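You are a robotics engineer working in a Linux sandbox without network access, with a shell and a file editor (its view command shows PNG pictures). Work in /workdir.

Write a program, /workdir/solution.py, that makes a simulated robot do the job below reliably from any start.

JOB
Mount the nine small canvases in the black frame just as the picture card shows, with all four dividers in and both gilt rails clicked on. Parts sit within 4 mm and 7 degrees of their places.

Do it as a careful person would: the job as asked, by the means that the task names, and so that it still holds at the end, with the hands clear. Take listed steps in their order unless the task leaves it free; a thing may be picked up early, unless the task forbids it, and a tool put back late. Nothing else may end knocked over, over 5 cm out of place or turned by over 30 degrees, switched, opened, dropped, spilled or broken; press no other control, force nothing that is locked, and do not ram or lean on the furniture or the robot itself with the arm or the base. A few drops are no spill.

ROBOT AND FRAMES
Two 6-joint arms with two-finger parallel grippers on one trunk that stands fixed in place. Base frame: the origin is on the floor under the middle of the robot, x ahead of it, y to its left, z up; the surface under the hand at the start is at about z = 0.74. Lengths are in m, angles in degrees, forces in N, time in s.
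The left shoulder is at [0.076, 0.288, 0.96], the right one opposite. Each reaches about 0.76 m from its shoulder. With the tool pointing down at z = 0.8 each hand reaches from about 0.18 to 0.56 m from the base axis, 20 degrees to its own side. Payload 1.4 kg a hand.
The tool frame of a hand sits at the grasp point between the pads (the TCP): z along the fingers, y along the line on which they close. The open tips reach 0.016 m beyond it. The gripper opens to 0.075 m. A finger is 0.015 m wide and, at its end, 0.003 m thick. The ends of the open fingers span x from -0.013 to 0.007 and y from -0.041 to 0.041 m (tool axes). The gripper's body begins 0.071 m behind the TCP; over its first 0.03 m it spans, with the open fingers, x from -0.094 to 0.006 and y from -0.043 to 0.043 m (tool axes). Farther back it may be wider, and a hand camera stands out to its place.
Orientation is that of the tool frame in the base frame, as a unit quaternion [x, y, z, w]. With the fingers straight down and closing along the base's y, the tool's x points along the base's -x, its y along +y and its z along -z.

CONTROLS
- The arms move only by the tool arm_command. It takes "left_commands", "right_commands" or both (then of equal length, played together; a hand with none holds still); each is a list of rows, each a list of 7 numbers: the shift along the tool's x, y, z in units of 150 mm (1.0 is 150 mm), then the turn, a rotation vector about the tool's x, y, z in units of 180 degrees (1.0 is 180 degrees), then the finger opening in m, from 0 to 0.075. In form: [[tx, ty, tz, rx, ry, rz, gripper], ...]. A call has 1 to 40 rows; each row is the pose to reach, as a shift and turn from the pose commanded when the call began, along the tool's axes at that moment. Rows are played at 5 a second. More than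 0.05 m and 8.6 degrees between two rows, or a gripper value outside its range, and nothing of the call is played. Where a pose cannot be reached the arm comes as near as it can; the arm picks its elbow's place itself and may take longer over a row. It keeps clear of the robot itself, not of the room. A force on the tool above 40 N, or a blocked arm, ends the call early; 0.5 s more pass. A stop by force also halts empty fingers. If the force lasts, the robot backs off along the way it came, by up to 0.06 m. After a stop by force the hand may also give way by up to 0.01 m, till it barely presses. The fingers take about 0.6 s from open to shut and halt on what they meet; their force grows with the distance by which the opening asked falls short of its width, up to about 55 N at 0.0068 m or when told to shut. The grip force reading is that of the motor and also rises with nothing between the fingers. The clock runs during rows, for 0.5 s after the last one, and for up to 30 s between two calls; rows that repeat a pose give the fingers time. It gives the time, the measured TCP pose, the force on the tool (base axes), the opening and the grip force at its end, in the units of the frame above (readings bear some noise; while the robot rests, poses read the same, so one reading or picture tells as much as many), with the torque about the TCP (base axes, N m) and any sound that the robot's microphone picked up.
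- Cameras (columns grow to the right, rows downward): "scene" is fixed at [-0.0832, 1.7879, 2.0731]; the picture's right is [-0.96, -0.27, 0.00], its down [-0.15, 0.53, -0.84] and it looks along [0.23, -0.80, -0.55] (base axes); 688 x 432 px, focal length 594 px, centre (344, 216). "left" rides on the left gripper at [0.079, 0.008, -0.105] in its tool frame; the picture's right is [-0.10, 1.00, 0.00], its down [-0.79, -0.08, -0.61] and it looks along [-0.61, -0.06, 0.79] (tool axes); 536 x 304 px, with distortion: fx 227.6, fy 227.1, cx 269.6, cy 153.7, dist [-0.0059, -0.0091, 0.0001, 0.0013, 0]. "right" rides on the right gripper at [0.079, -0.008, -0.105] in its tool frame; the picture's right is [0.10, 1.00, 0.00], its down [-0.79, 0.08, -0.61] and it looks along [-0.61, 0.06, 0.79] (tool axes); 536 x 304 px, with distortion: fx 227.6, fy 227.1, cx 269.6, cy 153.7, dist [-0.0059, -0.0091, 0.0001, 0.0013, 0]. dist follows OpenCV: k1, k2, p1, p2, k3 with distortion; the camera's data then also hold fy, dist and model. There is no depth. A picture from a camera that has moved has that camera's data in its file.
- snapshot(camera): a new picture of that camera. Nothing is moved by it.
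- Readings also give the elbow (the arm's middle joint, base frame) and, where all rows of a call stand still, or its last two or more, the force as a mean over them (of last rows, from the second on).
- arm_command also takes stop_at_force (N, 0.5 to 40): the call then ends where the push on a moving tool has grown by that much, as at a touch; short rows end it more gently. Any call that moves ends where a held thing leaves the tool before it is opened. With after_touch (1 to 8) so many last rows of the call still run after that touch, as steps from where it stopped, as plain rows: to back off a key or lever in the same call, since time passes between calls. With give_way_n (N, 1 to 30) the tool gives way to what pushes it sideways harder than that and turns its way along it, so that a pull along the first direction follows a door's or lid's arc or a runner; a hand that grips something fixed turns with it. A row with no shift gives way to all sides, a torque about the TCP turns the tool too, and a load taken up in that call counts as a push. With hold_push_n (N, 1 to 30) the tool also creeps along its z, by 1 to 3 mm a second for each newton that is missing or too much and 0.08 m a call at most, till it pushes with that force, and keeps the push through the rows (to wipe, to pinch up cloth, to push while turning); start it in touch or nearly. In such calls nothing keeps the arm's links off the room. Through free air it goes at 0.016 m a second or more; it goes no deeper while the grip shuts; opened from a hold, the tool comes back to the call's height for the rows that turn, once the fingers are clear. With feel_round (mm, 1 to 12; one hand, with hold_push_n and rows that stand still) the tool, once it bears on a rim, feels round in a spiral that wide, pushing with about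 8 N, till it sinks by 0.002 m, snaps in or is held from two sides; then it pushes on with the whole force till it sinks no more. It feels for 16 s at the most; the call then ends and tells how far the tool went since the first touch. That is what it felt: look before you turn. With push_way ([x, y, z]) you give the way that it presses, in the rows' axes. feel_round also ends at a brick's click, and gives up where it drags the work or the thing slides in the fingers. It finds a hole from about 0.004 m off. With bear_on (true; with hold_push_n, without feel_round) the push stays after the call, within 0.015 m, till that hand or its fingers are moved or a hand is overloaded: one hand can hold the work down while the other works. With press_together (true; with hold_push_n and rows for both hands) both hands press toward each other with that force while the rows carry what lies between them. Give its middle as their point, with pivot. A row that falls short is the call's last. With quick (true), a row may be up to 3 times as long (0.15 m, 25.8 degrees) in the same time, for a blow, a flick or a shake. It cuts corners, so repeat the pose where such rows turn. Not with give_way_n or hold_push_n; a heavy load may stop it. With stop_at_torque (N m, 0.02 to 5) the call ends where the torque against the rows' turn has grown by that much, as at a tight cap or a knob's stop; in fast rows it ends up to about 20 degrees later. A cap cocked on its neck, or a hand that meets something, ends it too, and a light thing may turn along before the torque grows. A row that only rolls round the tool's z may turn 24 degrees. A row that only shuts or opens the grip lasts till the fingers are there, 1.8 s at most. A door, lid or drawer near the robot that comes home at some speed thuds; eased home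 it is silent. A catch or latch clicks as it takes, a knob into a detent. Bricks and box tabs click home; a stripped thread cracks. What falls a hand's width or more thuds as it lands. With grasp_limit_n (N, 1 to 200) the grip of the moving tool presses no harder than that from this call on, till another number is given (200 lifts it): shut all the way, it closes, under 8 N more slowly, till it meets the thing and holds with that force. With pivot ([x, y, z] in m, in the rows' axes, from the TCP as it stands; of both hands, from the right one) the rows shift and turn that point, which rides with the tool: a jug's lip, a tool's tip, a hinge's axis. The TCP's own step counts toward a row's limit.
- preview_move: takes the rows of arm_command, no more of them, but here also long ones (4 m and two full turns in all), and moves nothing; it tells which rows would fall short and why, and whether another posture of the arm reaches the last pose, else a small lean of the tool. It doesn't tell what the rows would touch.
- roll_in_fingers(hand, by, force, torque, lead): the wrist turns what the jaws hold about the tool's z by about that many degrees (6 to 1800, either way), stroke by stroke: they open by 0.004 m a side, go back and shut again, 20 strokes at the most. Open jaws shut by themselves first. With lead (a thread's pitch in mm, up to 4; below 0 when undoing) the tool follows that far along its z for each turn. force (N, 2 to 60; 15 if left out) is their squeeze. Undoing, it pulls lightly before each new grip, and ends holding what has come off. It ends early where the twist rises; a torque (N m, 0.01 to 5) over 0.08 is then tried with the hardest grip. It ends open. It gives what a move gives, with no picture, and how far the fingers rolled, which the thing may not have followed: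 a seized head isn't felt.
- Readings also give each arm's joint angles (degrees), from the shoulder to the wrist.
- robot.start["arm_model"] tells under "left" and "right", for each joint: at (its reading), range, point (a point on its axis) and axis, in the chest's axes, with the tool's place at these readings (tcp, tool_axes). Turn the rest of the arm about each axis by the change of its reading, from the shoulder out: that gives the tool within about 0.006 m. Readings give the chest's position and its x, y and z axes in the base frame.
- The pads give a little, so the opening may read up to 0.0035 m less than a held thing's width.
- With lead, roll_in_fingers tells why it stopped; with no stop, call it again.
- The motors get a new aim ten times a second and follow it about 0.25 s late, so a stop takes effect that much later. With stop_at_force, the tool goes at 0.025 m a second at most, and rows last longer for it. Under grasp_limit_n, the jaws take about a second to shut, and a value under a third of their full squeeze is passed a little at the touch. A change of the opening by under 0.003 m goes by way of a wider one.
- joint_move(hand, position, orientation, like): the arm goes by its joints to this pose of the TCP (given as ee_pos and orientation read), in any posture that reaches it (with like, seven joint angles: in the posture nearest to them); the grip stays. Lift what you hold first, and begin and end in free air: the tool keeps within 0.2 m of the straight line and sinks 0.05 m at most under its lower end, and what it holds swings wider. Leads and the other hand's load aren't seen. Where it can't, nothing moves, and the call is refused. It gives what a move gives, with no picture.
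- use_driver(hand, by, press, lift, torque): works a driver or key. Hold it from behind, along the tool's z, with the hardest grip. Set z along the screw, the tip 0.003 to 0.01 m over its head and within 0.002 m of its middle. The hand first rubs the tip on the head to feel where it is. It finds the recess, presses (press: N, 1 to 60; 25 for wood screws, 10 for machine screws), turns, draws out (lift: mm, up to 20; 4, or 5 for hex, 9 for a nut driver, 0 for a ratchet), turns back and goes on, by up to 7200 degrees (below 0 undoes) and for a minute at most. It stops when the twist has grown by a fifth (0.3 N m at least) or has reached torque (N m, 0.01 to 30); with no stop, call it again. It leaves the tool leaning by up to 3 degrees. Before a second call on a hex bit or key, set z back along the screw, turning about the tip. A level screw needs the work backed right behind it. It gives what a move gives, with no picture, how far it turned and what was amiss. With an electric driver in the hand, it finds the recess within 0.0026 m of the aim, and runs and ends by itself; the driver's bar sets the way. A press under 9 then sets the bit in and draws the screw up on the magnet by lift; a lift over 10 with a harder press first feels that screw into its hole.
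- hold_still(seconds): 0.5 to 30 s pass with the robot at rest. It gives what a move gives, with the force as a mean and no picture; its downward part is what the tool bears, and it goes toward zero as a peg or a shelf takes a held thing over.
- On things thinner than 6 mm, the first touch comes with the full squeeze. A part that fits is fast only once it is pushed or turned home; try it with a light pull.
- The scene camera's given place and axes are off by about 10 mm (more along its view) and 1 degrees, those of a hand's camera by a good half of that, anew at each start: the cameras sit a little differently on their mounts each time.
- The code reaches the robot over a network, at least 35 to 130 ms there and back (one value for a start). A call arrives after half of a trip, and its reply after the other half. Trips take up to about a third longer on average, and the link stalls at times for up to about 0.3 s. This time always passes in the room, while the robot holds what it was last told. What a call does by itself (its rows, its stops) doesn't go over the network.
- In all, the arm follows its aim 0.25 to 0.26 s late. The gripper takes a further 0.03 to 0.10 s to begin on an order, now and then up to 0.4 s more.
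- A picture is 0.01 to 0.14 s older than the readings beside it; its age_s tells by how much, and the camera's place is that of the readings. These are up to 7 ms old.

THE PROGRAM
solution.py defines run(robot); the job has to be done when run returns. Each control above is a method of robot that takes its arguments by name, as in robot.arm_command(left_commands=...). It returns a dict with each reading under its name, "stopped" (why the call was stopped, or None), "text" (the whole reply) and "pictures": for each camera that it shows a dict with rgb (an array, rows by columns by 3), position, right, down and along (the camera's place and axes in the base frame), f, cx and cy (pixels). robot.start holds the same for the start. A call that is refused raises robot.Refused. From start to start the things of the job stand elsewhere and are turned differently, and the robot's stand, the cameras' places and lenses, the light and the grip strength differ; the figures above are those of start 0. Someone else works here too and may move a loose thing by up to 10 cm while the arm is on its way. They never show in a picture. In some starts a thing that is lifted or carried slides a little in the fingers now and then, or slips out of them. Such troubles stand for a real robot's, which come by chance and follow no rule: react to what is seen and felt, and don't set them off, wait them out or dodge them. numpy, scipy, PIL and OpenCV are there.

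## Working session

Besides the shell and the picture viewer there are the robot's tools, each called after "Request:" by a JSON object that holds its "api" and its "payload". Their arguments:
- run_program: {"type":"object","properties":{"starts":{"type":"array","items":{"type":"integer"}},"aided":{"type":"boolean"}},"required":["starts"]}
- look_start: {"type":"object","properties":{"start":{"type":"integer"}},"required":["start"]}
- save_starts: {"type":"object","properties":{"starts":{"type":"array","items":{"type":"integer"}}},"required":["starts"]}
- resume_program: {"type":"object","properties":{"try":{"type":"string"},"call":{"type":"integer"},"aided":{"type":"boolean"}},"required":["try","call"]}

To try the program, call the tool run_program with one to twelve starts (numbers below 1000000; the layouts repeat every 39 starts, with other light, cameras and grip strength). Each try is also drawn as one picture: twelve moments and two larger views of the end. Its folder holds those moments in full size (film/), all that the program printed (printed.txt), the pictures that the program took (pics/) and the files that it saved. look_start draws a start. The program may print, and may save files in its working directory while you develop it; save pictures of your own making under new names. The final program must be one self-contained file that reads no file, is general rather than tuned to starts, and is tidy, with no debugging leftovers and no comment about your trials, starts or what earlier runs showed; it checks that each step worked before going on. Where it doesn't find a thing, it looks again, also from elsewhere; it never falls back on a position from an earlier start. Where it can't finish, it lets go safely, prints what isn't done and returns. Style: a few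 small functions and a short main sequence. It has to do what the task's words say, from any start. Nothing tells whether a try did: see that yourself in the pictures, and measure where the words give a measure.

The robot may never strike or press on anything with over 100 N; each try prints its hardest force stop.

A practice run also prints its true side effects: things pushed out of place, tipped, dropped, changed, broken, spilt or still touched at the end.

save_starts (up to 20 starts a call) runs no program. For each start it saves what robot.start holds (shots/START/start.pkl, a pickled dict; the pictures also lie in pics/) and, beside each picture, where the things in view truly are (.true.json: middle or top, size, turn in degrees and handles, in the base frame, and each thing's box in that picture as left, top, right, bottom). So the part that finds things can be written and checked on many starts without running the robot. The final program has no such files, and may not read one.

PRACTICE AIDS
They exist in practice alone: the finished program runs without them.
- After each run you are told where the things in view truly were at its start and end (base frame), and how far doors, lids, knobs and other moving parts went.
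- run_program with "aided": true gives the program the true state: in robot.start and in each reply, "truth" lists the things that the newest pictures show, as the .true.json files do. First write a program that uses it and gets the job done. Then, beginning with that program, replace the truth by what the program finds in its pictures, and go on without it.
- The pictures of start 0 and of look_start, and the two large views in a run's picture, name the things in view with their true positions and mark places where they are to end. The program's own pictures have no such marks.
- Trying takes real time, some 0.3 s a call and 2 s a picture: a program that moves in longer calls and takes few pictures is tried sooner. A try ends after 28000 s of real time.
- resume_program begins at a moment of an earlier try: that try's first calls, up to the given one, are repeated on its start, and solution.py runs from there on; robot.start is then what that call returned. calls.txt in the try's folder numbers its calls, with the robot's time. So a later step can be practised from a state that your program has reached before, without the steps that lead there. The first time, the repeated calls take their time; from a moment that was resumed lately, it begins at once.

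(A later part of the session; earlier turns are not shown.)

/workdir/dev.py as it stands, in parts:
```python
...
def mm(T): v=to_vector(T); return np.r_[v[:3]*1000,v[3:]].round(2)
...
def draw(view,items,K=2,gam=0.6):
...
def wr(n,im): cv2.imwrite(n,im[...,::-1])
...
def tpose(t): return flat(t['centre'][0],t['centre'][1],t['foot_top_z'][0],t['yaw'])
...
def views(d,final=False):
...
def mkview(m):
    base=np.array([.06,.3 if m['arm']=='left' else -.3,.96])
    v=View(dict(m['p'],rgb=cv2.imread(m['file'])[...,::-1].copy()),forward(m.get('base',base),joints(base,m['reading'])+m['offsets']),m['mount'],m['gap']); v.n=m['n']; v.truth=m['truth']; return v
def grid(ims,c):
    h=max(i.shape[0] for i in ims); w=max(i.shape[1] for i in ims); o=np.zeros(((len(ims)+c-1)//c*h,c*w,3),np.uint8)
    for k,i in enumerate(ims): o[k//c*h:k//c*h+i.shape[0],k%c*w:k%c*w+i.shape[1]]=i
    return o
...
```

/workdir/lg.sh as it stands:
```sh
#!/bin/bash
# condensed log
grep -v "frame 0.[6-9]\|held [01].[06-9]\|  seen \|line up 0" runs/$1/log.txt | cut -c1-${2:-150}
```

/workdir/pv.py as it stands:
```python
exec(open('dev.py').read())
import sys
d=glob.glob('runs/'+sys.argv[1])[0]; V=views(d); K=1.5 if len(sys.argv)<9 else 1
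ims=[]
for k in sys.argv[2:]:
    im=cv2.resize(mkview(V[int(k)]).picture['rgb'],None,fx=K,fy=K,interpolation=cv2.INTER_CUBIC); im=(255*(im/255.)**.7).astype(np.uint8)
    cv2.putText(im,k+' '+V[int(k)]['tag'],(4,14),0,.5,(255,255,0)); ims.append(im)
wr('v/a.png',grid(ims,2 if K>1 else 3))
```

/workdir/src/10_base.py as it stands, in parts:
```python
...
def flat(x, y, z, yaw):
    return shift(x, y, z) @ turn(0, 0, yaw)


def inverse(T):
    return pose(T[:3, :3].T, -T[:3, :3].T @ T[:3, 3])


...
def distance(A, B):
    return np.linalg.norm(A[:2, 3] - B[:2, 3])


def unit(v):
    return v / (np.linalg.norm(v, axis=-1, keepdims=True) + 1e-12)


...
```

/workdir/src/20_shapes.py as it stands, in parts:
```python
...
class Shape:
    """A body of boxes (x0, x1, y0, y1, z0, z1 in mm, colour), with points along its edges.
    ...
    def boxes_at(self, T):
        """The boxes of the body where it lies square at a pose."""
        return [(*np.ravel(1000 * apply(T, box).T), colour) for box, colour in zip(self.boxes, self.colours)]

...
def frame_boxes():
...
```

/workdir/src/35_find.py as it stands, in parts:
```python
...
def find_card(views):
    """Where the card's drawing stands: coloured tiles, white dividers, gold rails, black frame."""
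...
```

View /workdir/v/a.png

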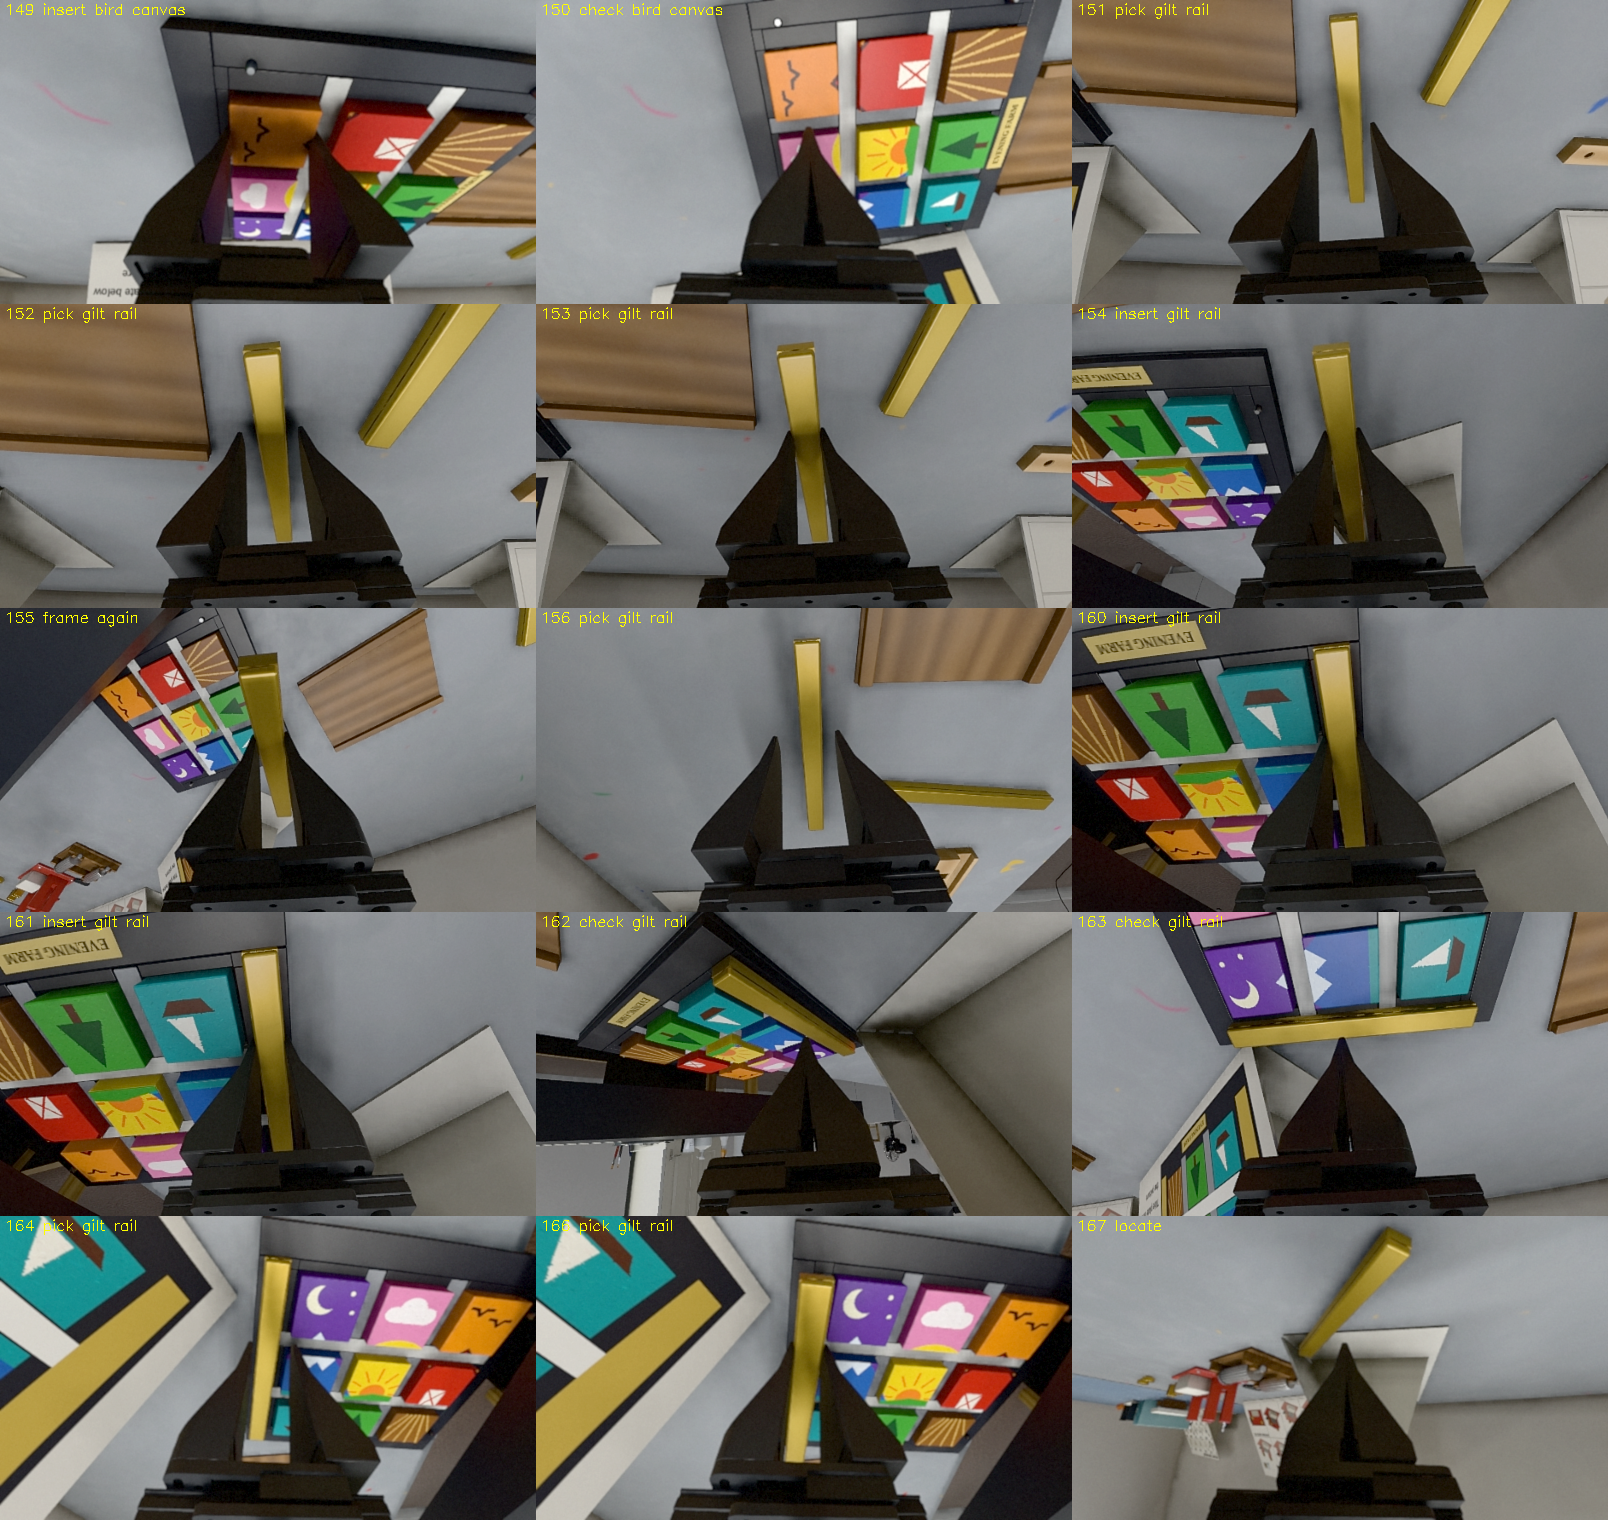

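```bash
cd /workdir; ./lg.sh 022_start0 175| grep -v "loose 0.[6-9]\|loose 1\|  at 0.[5-9]\|line up [123]\|set down" | awk '/PLAN/{c=($0~/canvas/)} !c||/TEXT|TROUB|locat|fetch|PLAN/' | head -120
```

```text
calibrate left 8 0.95 [-0.    0.18  0.13 -1.76  0.94 -3.19] [465.41 -26.43 740.     0.     0.   -88.29]
calibrate right 8 0.84 [ 0.    0.77 -0.5  -0.36 -0.91  4.92] [468.14 -23.16 740.     0.     0.   -88.77]
card [0.93 0.93 0.65 0.91 0.86 0.91 0.92 0.91 0.62] [-0.16  0.22  0.05  0.01  0.11  0.05  0.23  0.01  0.62]
  located gilt rail [383.54 312.45 750.73   0.16   0.02  93.14] 0.41
DRAW [468.14 -23.16 740.     0.     0.   -88.77] [380.   -23.16 740.     0.     0.   -88.77] []
    frame 0.44 [ 1.86 -1.63  2.03  0.04  0.78  1.19]
159 PLAN grey divider 0.0 left side -90 lean 0 [470.05 184.18 750.7   90.05] [388.76   6.   745.74  93.16] True
    at 0.35 [ 0.7  -0.26  1.24 -0.09  0.09 -0.17] n 41
  TROUBLE the grey divider is not in the fingers
  located grey divider [471.78 187.75 748.24  -0.8   -0.17  90.91] 0.74
178 PLAN grey divider 3.7 left side -90 lean 0 [471.78 187.75 748.24  90.91] [369.   420.   740.    63.16] False
    at 0.30 [ 1.15 -0.47  0.9  -0.57 -0.9  -0.07] n 46
    held 0.52 [ 0.02 -0.29  0.    0.   -0.01  0.32] n 47
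203 PLAN grey divider 0.0 left side -90 lean 0 [367.11 419.34 740.    63.47] [388.76   6.   745.74  93.16] True
   stroke 0 [ 1.74  1.13  6.1  -1.31  0.01 -0.95]  TRUE(2 -0 z 0..10 yaw -1) n 53
   stroke 1 [ 1.62 -0.3  -1.2  -1.29 -0.32  0.22]  TRUE(-1 -1 z 0..0 yaw 0) n 56
   sits 0.95 [0.73 0.02 0.04] obl 0.50 TRUE(0 -1 z 0..0 yaw 0) n 57
   sits 0.97 [1.05 0.07 0.03] obl -0.50 TRUE(0 -1 z 0..0 yaw 0) n 58
269 PLAN grey divider 0.3 left side -90 lean 8 [470.05 271.82 750.53  90.1 ] [393.3  -56.52 747.72  93.16] True
   stroke 0 [ 0.77 -0.52  0.19 -0.99  0.13  0.  ]  TRUE(-0 -0 z 0..0 yaw 0) n 64
   sits 0.92 [0.7  0.44 0.02] obl 0.48 TRUE(-0 -0 z 0..0 yaw 0) n 65
   sits 0.98 [0.42 0.14 0.01] obl -0.38 TRUE(-0 -0 z 0..0 yaw 0) n 66
326 PLAN white divider 0.2 left side -90 lean 0 [470.54 228.16 750.78  89.83] [358.27 -23.78 747.83   2.61] True
   stroke 0 [-0.13  0.31  0.94  1.44 -0.08 -0.33]  TRUE(1 -0 z 0..0 yaw 0) n 72
   sits 0.74 [0.82 0.92 0.01] obl 0.42 TRUE(-0 1 z 0..0 yaw 0) n 73
   sits 0.70 [0.45 0.38 0.02] obl -0.50 TRUE(-0 1 z 0..0 yaw 0) n 74
380 PLAN white divider 0.3 left side -90 lean 0 [469.86 139.93 752.39  89.92] [424.24 -21.14 746.36   3.4 ] True
   stroke 0 [ 0.61 -0.35  0.99  1.49  0.39  0.15]  TRUE(0 -0 z 0..0 yaw 0) n 82
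   sits 0.76 [0.97 0.34 0.06] obl 0.52 TRUE(0 -0 z 0..0 yaw 0) n 83
   sits 0.70 [1.13 0.64 0.03] obl -0.50 TRUE(0 -0 z 0..0 yaw 0) n 84
467 PLAN cloud canvas 0.5 right side 180 lean 10 [ 335.29 -332.28  737.31 -126.12] [456.1  -15.13 745.69 -85.88] True
  located cloud canvas [ 303.04 -260.9   739.23    0.19    0.52 -127.56] 0.95
482 PLAN cloud canvas 0.5 right side 90 lean 10 [ 303.04 -260.9   739.23 -127.56] [456.1  -15.13 745.69 -85.88] True
522 PLAN sun canvas 0.0 right side 180 lean 0 [ 363.12 -223.23  736.87 -156.07] [392.41 -12.57 745.87 -86.13] True
589 PLAN field canvas 2.0 right side -0 lean 0 [ 449.27 -245.7   734.09   34.98] [ 313.   -460.    740.    -56.37] False
615 PLAN field canvas 0.0 right side 90 lean 0 [ 309.87 -458.73  740.    -56.48] [331.69 -85.29 746.64 -86.37] True
696 PLAN tree canvas 0.1 right side 90 lean 0 [ 461.89 -473.45  738.58  -70.58] [324.26 -20.03 746.78 -86.55] True
757 PLAN tree canvas 0.0 right side 90 lean 0 [323.62 -19.57 748.4  -86.37] [ 285.   -460.    740.    -86.37] False
782 PLAN tree canvas 0.0 right side 90 lean 0 [ 282.68 -458.59  740.    -86.36] [323.61 -19.57 746.4  -86.37] True
820 PLAN tree canvas 0.0 right side 90 lean 0 [323.49 -19.76 748.44 -86.39] [ 285.   -460.    740.    -86.39] False
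846 PLAN tree canvas 0.0 right side 90 lean 0 [ 285.55 -459.36  740.    -86.58] [323.48 -19.76 746.44 -86.39] True
909 PLAN tree canvas 0.0 right side 90 lean 0 [323.6  -19.84 748.3  -86.43] [ 313.   -460.    740.    -56.43] False
935 PLAN tree canvas 0.0 right side 90 lean 0 [ 312.19 -459.54  740.    -56.55] [323.59 -19.83 746.3  -86.43] True
1012 PLAN tree canvas 0.0 right side 90 lean 0 [322.88 -19.73 748.38 -86.45] [ 285.   -460.    740.    -86.45] False
1038 PLAN tree canvas 0.0 right side 90 lean 0 [ 282.62 -458.36  740.    -86.53] [322.87 -19.72 746.38 -86.45] True
1075 PLAN tree canvas 0.0 left side 90 lean 0 [322.18 -18.97 748.23 -86.33] [313.   180.   740.   -56.33] False
1111 PLAN tree canvas 0.0 left side 90 lean 0 [312.43 179.99 740.   -56.08] [322.18 -18.96 746.23 -86.33] True
1155 PLAN tree canvas 0.0 left side 90 lean 0 [320.78 -26.25 749.2  -86.13] [285.   140.   740.   -86.13] False
1185 PLAN tree canvas 0.0 left side 90 lean 0 [284.38 140.21 740.   -86.17] [320.79 -26.27 747.2  -86.13] True
1235 PLAN bird canvas 2.5 right side -90 lean 10 [ 552.53 -225.23  736.3    84.3 ] [ 313.   -460.    740.     63.71] False
1272 PLAN bird canvas 0.1 right side 180 lean 0 [ 310.17 -458.18  740.     63.84] [455.7  -83.29 748.4  -86.29] True
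1312 PLAN moon canvas 3.9 right side -0 lean 20 [ 568.47 -332.91  735.38    1.66] [341.   180.   740.    33.42] False
1342 PLAN moon canvas 0.5 left side -0 lean 10 [341.31 179.3  740.    33.25] [452.42  55.34 745.15 -86.58] True
1410 PLAN lake canvas 3.1 right side 180 lean 20 [ 603.31 -463.13  733.57 -175.71] [316.67  44.73 744.42 -86.04] True
1486 PLAN mountain canvas 7.6 right side 90 lean 40 [ 702.69 -397.21  733.3   -90.89] [285.   180.   740.     3.14] False
  located mountain canvas [ 702.45 -396.58  733.74    0.15   -0.22  -90.81] 0.94
1504 PLAN mountain canvas 7.6 right side 90 lean 40 [ 702.45 -396.58  733.74  -90.81] [285.   180.   740.     3.14] False
1536 PLAN mountain canvas 0.0 left side -0 lean 0 [286.   179.73 740.     3.09] [385.8   52.37 747.59 -86.86] True
1551 PLAN mountain canvas 0.0 left side -0 lean 0 [281.94 162.2  736.39   2.14] [385.8   52.37 747.59 -86.86] True
1589 PLAN barn canvas inf left side -0 lean 26 [ 750.09 -272.41  736.96  154.79] [391.55 -82.61 745.62 -85.87] True
   fetch [ 752.64 -271.12  738.08   -1.41   -0.54  154.59] 0.6333333333333333 19 22.521076296475535
  located barn canvas [ 744.22 -269.36  741.99   -0.11   -0.92  155.48] 0.86
1629 PLAN barn canvas inf left side -0 lean 26 [ 744.22 -269.36  741.99  155.48] [391.55 -82.61 745.62 -85.87] True
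   fetch [ 750.86 -275.29  738.31   -0.92   -0.45  154.48] 0.6333333333333333 19 24.201826542958088
  located barn canvas [ 742.86 -268.96  742.36    0.07   -0.82  155.5 ] 0.86
1657 PLAN barn canvas inf left side -0 lean 26 [ 742.86 -268.96  742.36  155.5 ] [391.55 -82.61 745.62 -85.87] True
   fetch [ 751.62 -274.82  738.59   -0.37   -0.62  154.71] 0.6333333333333333 19 23.527774225258845
  located barn canvas [ 744.86 -269.17  741.97   -0.15   -0.94  155.34] 0.86
1686 PLAN barn canvas inf left side -0 lean 26 [ 744.86 -269.17  741.97  155.34] [391.55 -82.61 745.62 -85.87] True
   fetch [ 752.21 -274.74  739.     -0.33   -0.59  154.71] 0.6333333333333333 19 23.002980972044114
  located barn canvas [ 744.89 -269.45  741.75   -0.02   -0.69  155.71] 0.86
1714 PLAN barn canvas inf left side -0 lean 26 [ 744.89 -269.45  741.75  155.71] [391.55 -82.61 745.62 -85.87] True
   fetch [ 752.24 -275.04  738.66   -0.66   -0.33  154.59] 0.6333333333333333 19 22.98568290990552
  located barn canvas [ 743.76 -269.06  741.46   -0.02   -0.93  155.33] 0.86
1745 PLAN barn canvas inf left side -0 lean 26 [ 743.76 -269.06  741.46  155.33] [391.55 -82.61 745.62 -85.87] True
   fetch [ 752.33 -275.69  738.83   -0.76   -0.55  154.36] 0.6333333333333333 19 22.912822704094054
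  located barn canvas [ 742.88 -268.93  741.97    0.03   -0.92  155.43] 0.86
1783 PLAN barn canvas inf left side -0 lean 26 [ 742.88 -268.93  741.97  155.43] [391.55 -82.61 745.62 -85.87] True
   fetch [ 752.05 -275.48  738.85   -0.19   -0.38  154.66] 0.6333333333333333 19 23.163762208007952
  located barn canvas [ 751.66 -272.67  736.46   -0.39   -0.83  155.33] 0.86
1812 PLAN barn canvas inf left side -0 lean 26 [ 751.66 -272.67  736.46  155.33] [391.55 -82.61 745.62 -85.87] True
   fetch [ 753.25 -274.03  737.95   -1.38   -0.56  154.69] 0.8666666666666667 26 19.396687754409584
  located barn canvas [ 653.16 -272.89  735.64   -0.25    0.03  153.95] 0.90
1845 PLAN barn canvas 4.7 right side 180 lean 30 [ 653.16 -272.89  735.64  153.95] [391.55 -82.61 745.62 -85.87] True
1922 PLAN gilt rail 9.6 left side -90 lean 0 [381.35 333.56 740.29  93.3 ] [382.21  93.22 756.92  93.69] True
    held 0.46 [-0.05 -0.16  0.01 -0.    0.09  0.04] n 282
   TEXT left heard: snap
   stroke 0 [ 0.19  1.52  2.51 -1.06 -0.45 -0.12] snap TRUE(1 -1 z 0..0 yaw -1) n 285
   sits 0.75 [1.9  1.29 0.03] obl 0.49 TRUE(1 -1 z 0..0 yaw -1) n 286
2004 PLAN gilt rail 4.7 left side -90 lean 0 [378.87  89.43 757.29  93.98] [369.   420.   740.    63.98] False
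   TEXT left heard: pop
2034 PLAN gilt rail 0.0 left side -90 lean 0 [367.2  419.2  740.    63.89] [378.88  89.43 755.29  93.98] True
   stroke 0 [ 2.95 -1.03  8.07 -1.81 -0.28  0.23]  TRUE(-1 -2 z 7..7 yaw 0) n 296
   TEXT left heard: snap
   stroke 1 [ 0.21  1.3   1.97 -1.24 -0.42 -0.17] snap TRUE(0 -0 z 0..0 yaw 0) n 301
   TEXT left heard: pop
   sits 0.74 [2.16 0.79 0.03] obl 0.50 TRUE(2 -1 z 0..0 yaw 0) n 302
2120 PLAN gilt rail 4.7 left side -90 lean 0 [378.81  88.67 757.71  94.23] [369.   420.   740.    64.23] False
   TEXT left heard: snap
   TEXT left heard: pop
2146 PLAN gilt rail 0.0 left side -90 lean 0 [367.04 418.85 740.    64.26] [378.82  88.67 755.71  94.23] True
    held 0.49 [-0.11 -0.46  0.02  0.01  0.18  0.78] n 310
   TEXT left heard: snap
   stroke 0 [ 0.57  1.26  1.47 -0.8  -0.34  0.  ] snap TRUE(1 -1 z 0..0 yaw 0) n 313
   TEXT left heard: pop
   sits 0.76 [2.09 0.74 0.02] obl 0.50 TRUE(1 -1 z 0..0 yaw 0) n 314
2224 PLAN gilt rail 4.7 left side -90 lean 0 [379.26  88.67 757.11  94.16] [369.   420.   740.    64.16] False
   TEXT left heard: snap
   TEXT left heard: pop
2254 PLAN gilt rail 0.0 left side -90 lean 0 [366.72 419.49 740.    64.29] [379.25  88.67 755.11  94.16] True
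    held 0.45 [-0.05 -0.34  0.01  0.01  0.13  0.83] n 323
   TEXT left heard: snap
   stroke 0 [ 0.64  1.21  1.36 -0.86 -0.38 -0.23] snap TRUE(1 0 z 0..0 yaw 0) n 325
   TEXT left heard: pop
   sits 0.76 [2.2  0.7  0.03] obl 0.50 TRUE(1 0 z 0..0 yaw 0) n 326
2335 PLAN gilt rail 4.7 left side -90 lean 0 [378.83  89.1  757.25  94.34] [369.   420.   740.    64.34] False
2362 PLAN gilt rail 0.0 left side -90 lean 0 [368.17 418.26 740.    64.26] [378.83  89.09 755.25  94.34] True
   stroke 0 [ 2.94 -1.6   6.09 -1.41 -0.22 -0.24]  TRUE(-1 -9 z 7..7 yaw 0) n 336
    held 0.54 [ 1.17 -0.02  0.    0.01  0.02 -0.1 ] n 337
   stroke 1 [ 2.58  0.22  5.85 -1.39 -0.31  0.18]  TRUE(1 -9 z 7..7 yaw 1) n 340
```

```bash
cd /workdir; cat > t28.py <<'E'
exec(open('dev.py').read())
say=lambda *a:None
for d in sorted(glob.glob('runs/014_start8')+glob.glob('runs/015*')+glob.glob('runs/022*')):
    V=views(d); seen={}
    for m in V[:60]:
        for t in m['truth'] or []:
            n=t['name']
            if not any(k in n for k in ('divider','gilt',' canvas')): seen.setdefault((n,round(t['centre'][1],1)),t)
    print(d)
    for (n,_),t in seen.items():
        if 'card' in n or 'frame' in n or (abs(t['centre'][1])<.8 and t['foot_top_z'][1]>.775): print('    ',n,t['centre'],t['size'],t['yaw'],t['foot_top_z'])
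    c=[mkview(m) for m in V if m['tag']=='card']
    if c: print('   found',mm(find_card(c)))
E
python3 t28.py 2>&1 | cut -c1-130 | head -70
```

```text
runs/014_start8
     floater frame [0.392, 0.069, 0.751] [0.244, 0.244, 0.023] -86.0 [0.74, 0.763]
     rimmed roller [0.41, -0.51, 0.767] [0.124, 0.031, 0.031] -90.0 [0.752, 0.782]
   found [696.  228.  740.    0.    0.  -87.5]
runs/015_start11
     floater frame [0.438, 0.015, 0.751] [0.244, 0.244, 0.023] -90.0 [0.74, 0.763]
   found [707. -16. 740.   0.   0. -80.]
runs/015_start15
     floater frame [0.462, -0.134, 0.751] [0.244, 0.244, 0.023] -85.0 [0.74, 0.763]
     picture card [0.761, -0.027, 0.873] [0.42, 0.193, 0.265] -96.0 [0.74, 1.005]
     rimmed roller [0.41, -0.71, 0.767] [0.124, 0.031, 0.031] -90.0 [0.752, 0.782]
   found [720.  32. 740.  -0.  -0. -95.]
runs/015_start17
     floater frame [0.438, -0.085, 0.751] [0.244, 0.244, 0.023] -90.0 [0.74, 0.763]
   found [738. -43. 740.   0.   0. -90.]
runs/015_start18
     floater frame [0.338, -0.042, 0.751] [0.244, 0.244, 0.023] -90.0 [0.74, 0.763]
   found [676.  92. 740.   0.   0. -90.]
runs/015_start19
     floater frame [0.457, 0.074, 0.751] [0.244, 0.244, 0.023] -90.0 [0.74, 0.763]
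   found [725. 107. 740.  -0.  -0. -95.]
runs/015_start3
     floater frame [0.538, -0.135, 0.751] [0.244, 0.244, 0.023] -90.0 [0.74, 0.763]
   found [812.  -1. 740.   0.   0. -90.]
runs/015_start30
     floater frame [0.584, -0.089, 0.751] [0.244, 0.244, 0.023] 2.0 [0.74, 0.763]
   found [815.  -1. 740.   0.   0. -90.]
runs/015_start6
     floater frame [0.476, -0.047, 0.751] [0.244, 0.244, 0.023] 171.0 [0.74, 0.763]
     picture card [0.765, -0.031, 0.873] [0.42, 0.193, 0.265] -89.0 [0.74, 1.005]
     key roller [0.486, -0.573, 0.767] [0.15, 0.044, 0.026] -90.0 [0.754, 0.78]
   found [743.   25.  740.    0.    0.  -87.5]
runs/022_start0
     floater frame [0.464, -0.027, 0.751] [0.244, 0.244, 0.023] -89.0 [0.74, 0.763]
   found [ 771.    66.   740.    -0.    -0.  -102.5]
runs/022_start23
     floater frame [0.388, -0.085, 0.751] [0.244, 0.244, 0.023] -90.0 [0.74, 0.763]
   found [650.  63. 740.   0.   0. -90.]
runs/022_start3
     floater frame [0.538, -0.135, 0.751] [0.244, 0.244, 0.023] -90.0 [0.74, 0.763]
   found [802.    2.  740.   -0.   -0.  -92.5]
runs/022_start7
     floater frame [0.34, -0.037, 0.751] [0.244, 0.244, 0.023] 178.0 [0.74, 0.763]
   found [581.  -58.  740.    0.    0.  -87.5]
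```

```bash
cd /workdir; cat > t29.py <<'E'
exec(open('dev.py').read())
say=lambda *a:None
def body():
    bars=frame_boxes(); cv=[]
    for x in (-.033,.033): bars+=SHORT.boxes_at(flat(x,0,.006,0))+LONG.boxes_at(flat(0,x,.006,90))
    for c,xy in zip(CANVASES,CELLS): cv+=c.boxes_at(flat(*xy,.006,0))
    return Shape('frame',bars,.004,loose=cv)
B=body(); ims=[]
for d,ns in (('022_start0',[286,302,314,326]),('022_start7',[162,163,180,181])):
    V=views('runs/'+d)
    for n in ns:
        v=mkview(V[n]); F=tpose([t for t in v.truth if 'frame' in t['name']][0]); R=min((tpose(t) for t in v.truth if 'rail' in t['name']),key=lambda T:distance(T,F))
        pl=flat(.107*np.sign((inverse(F)@R)[0,3]),0,.016,0)
        F,q=v.fit(B,F,(.01,.01,.005,1,1,2),[(RAIL,F@pl)],(16,12,8,5,3,2))
        S,q2=v.fit(RAIL,F@pl,(.004,.002,.0001,.05,.05,2),[(B,F)],(8,5,3,2))
        S3,q3=v.fit(RAIL,F@pl,(.004,.002,.004,2,2,2),[(B,F)],(8,5,3,2))
        print(d,n,pl[0,3],'%.2f %.2f'%(q,q2),mm(inverse(F@pl)@S),'%.2f'%q3,mm(inverse(F@pl)@S3),(unit(v.camera[:3,3]-(F@pl)[:3,3])@F[:3,0]).round(2))
        if n in(286,163,180,181): ims.append(draw(v,[(B,F),(RAIL,F@pl)],K=3)[:620,300:1300])
wr('v/a.png',grid(ims,2))
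E
python3 t29.py
```

```text
022_start0 286 -0.107 0.88 0.75 [-1.47  1.24  0.01 -0.01  0.02 -0.25] 0.89 [-1.21  1.41 -0.84 -0.84  1.3  -0.77] -0.49
022_start0 302 -0.107 0.87 0.73 [-2.05  0.54 -0.   -0.01  0.02 -0.05] 0.89 [-1.5   1.54 -1.14 -0.97  0.74 -0.62] -0.5
022_start0 314 -0.107 0.92 0.76 [-1.99  0.72  0.   -0.01  0.02 -0.06] 0.90 [-1.49  0.49 -0.99 -0.47  0.65 -0.34] -0.5
022_start0 326 -0.107 0.93 0.76 [-1.97  0.68 -0.01 -0.01  0.01 -0.13] 0.89 [-1.55  0.8  -0.94 -0.82  0.72 -0.6 ] -0.5
022_start7 162 -0.107 0.69 0.91 [-0.74  1.04  0.04  0.02  0.01  0.08] 0.91 [-1.9   0.08  1.16 -0.06  0.05 -0.02] -0.46
022_start7 163 -0.107 0.93 0.73 [-2.41  0.1   0.04  0.01 -0.   -0.32] 0.77 [-1.59 -0.42  0.2   0.68 -3.18 -0.7 ] 0.44
022_start7 180 -0.107 0.99 0.85 [-1.19 -0.14 -0.05  0.   -0.01 -0.31] 0.88 [-1.14  0.16 -0.52 -0.33 -1.67 -0.08] 0.52
022_start7 181 -0.107 0.81 0.84 [-1.29 -0.52 -0.05 -0.01  0.   -0.44] 0.97 [-0.24  1.17 -1.75 -2.37  0.11 -1.79] -0.48
```

View /workdir/v/a.png

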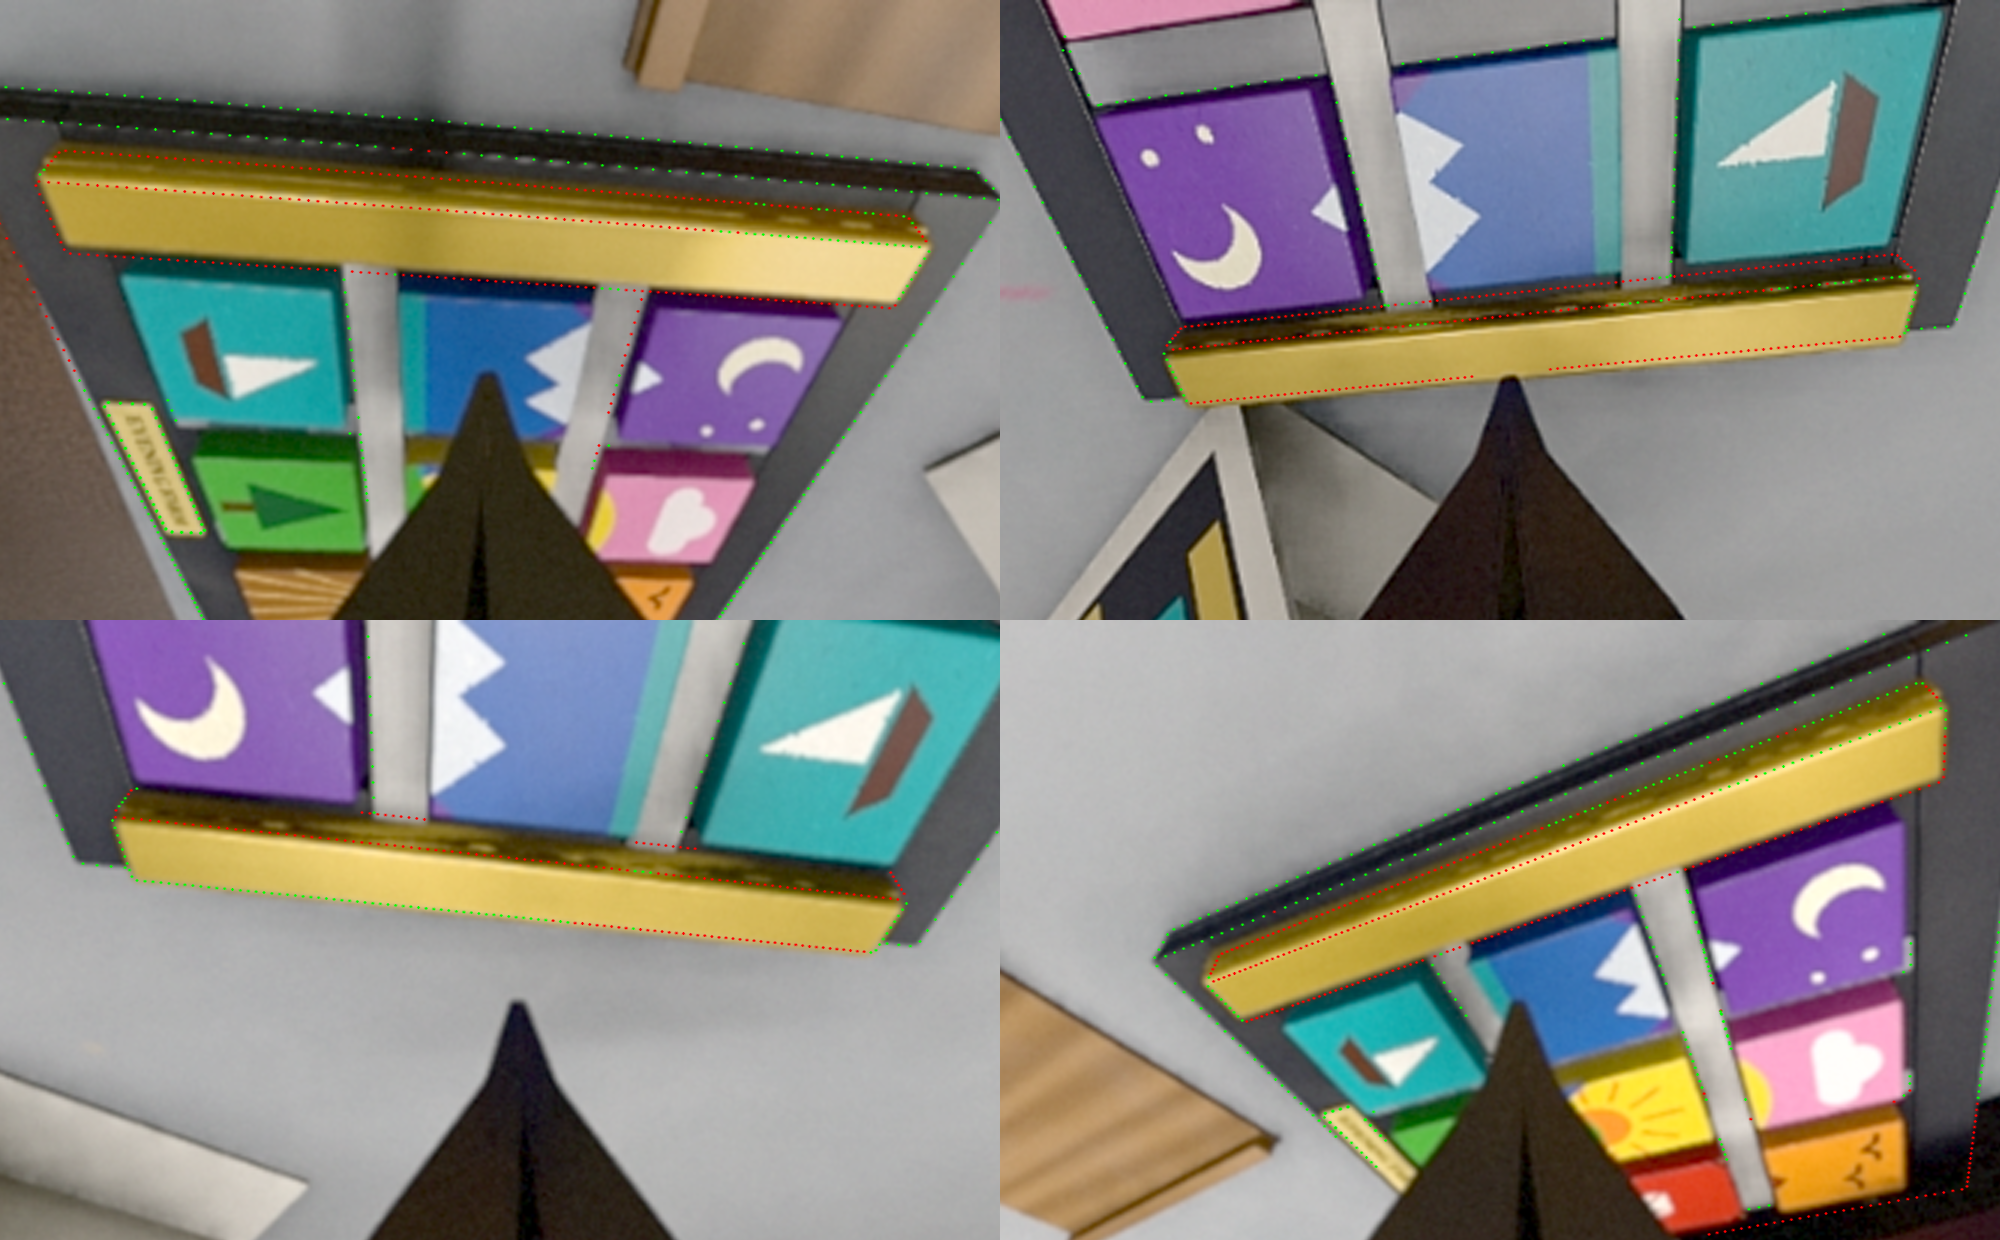

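```bash
cd /workdir; grep -A22 Traceback runs/022_start7/log.txt | grep -v "~~\|\^^" | cut -c1-140; grep "seen" runs/022_start3/log.txt | cut -c1-100; grep "seen gilt" runs/022_start0/log.txt;  grep -A8 "^159 PLAN" runs/022_start0/log.txt | cut -c1-140; python3 pv.py 022_start0 24 25 26 27 28 29 40 41 42 45 46 47
```

```text
Traceback (most recent call last):
  File "<string>", line 69, in run
  File "/workdir/src/60_job.py", line 317, in run
    mount(bench, part)
  File "/workdir/src/60_job.py", line 249, in mount
    hold = pick(bench, arm, part, grip)
  File "/workdir/src/60_job.py", line 88, in pick
    arm.settle(levelled(part.pose, part.pose[2, 3]) @ grip, 0.0015)
  File "/workdir/src/40_arm.py", line 146, in settle
    self.play(rows + stirred([T] * count, np.linspace(radius, 0, count)) + [T])
  File "/workdir/src/40_arm.py", line 108, in play
    self.note(self.robot.arm_command(**{self.name + '_commands': rows}, **options))
Refused: row 1 steps farther than a row can; nothing moved

  seen short divider 0.93 [522. 160. 752.  85.] err [   0.    4.   -0. -179.]
  seen short divider 0.90 [514.  73. 751.  85.] err [  -0.    5.   -1. -179.]
  seen long divider 1.00 [518. 117. 752.  85.] err [  -0.    5.   -0. -179.]
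  seen long divider 1.00 [510.  31. 750.  85.] err [  -3.    5.   -2. -179.]
  seen moon canvas 0.98 [ 549. -383.  735.   94.] err [ 2. -7. -5. -0.]
  seen cloud canvas 0.98 [ 452. -366.  737.  -33.] err [ 1.  5. -3. -0.]
  seen bird canvas 0.83 [ 399. -521.  736.   69.] err [ 4. -2. -4.  0.]
  seen mountain canvas 0.94 [ 724. -569.  737. -134.] err [-6.  3. -3. -0.]
  seen sun canvas 0.95 [ 509. -492.  737. -105.] err [-3.  5. -3.  0.]
  seen barn canvas 0.91 [ 566. -303.  734.  127.] err [ 1. -8. -6.  2.]
  seen lake canvas 0.94 [ 610. -469.  734.   -1.] err [ 8.  1. -6.  0.]
  seen tree canvas 0.86 [ 763. -352.  733.  -66.] err [ 3. 11. -7.  1.]
  seen gilt rail 0.90 [381. 334. 740.  93.] err [  -5.   -3.    0. -180.]
  seen gilt rail 0.41 [384. 312. 751.  93.] err [  16.   -2.   11. -180.]
159 PLAN grey divider 0.0 left side -90 lean 0 [470.05 184.18 750.7   90.05] [388.76   6.   745.74  93.16] True
    loose 0.97 [ 2.58 -3.33 -1.82 -0.34  0.03  0.13] n 40
    at 0.35 [ 0.7  -0.26  1.24 -0.09  0.09 -0.17] n 41
  TROUBLE the grey divider is not in the fingers
  located grey divider [471.78 187.75 748.24  -0.8   -0.17  90.91] 0.74
178 PLAN grey divider 3.7 left side -90 lean 0 [471.78 187.75 748.24  90.91] [369.   420.   740.    63.16] False
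    loose 0.75 [ 0.84 -0.16 -0.66 -0.01  0.06 -0.05] n 45
    at 0.30 [ 1.15 -0.47  0.9  -0.57 -0.9  -0.07] n 46
    held 0.52 [ 0.02 -0.29  0.    0.   -0.01  0.32] n 47
```

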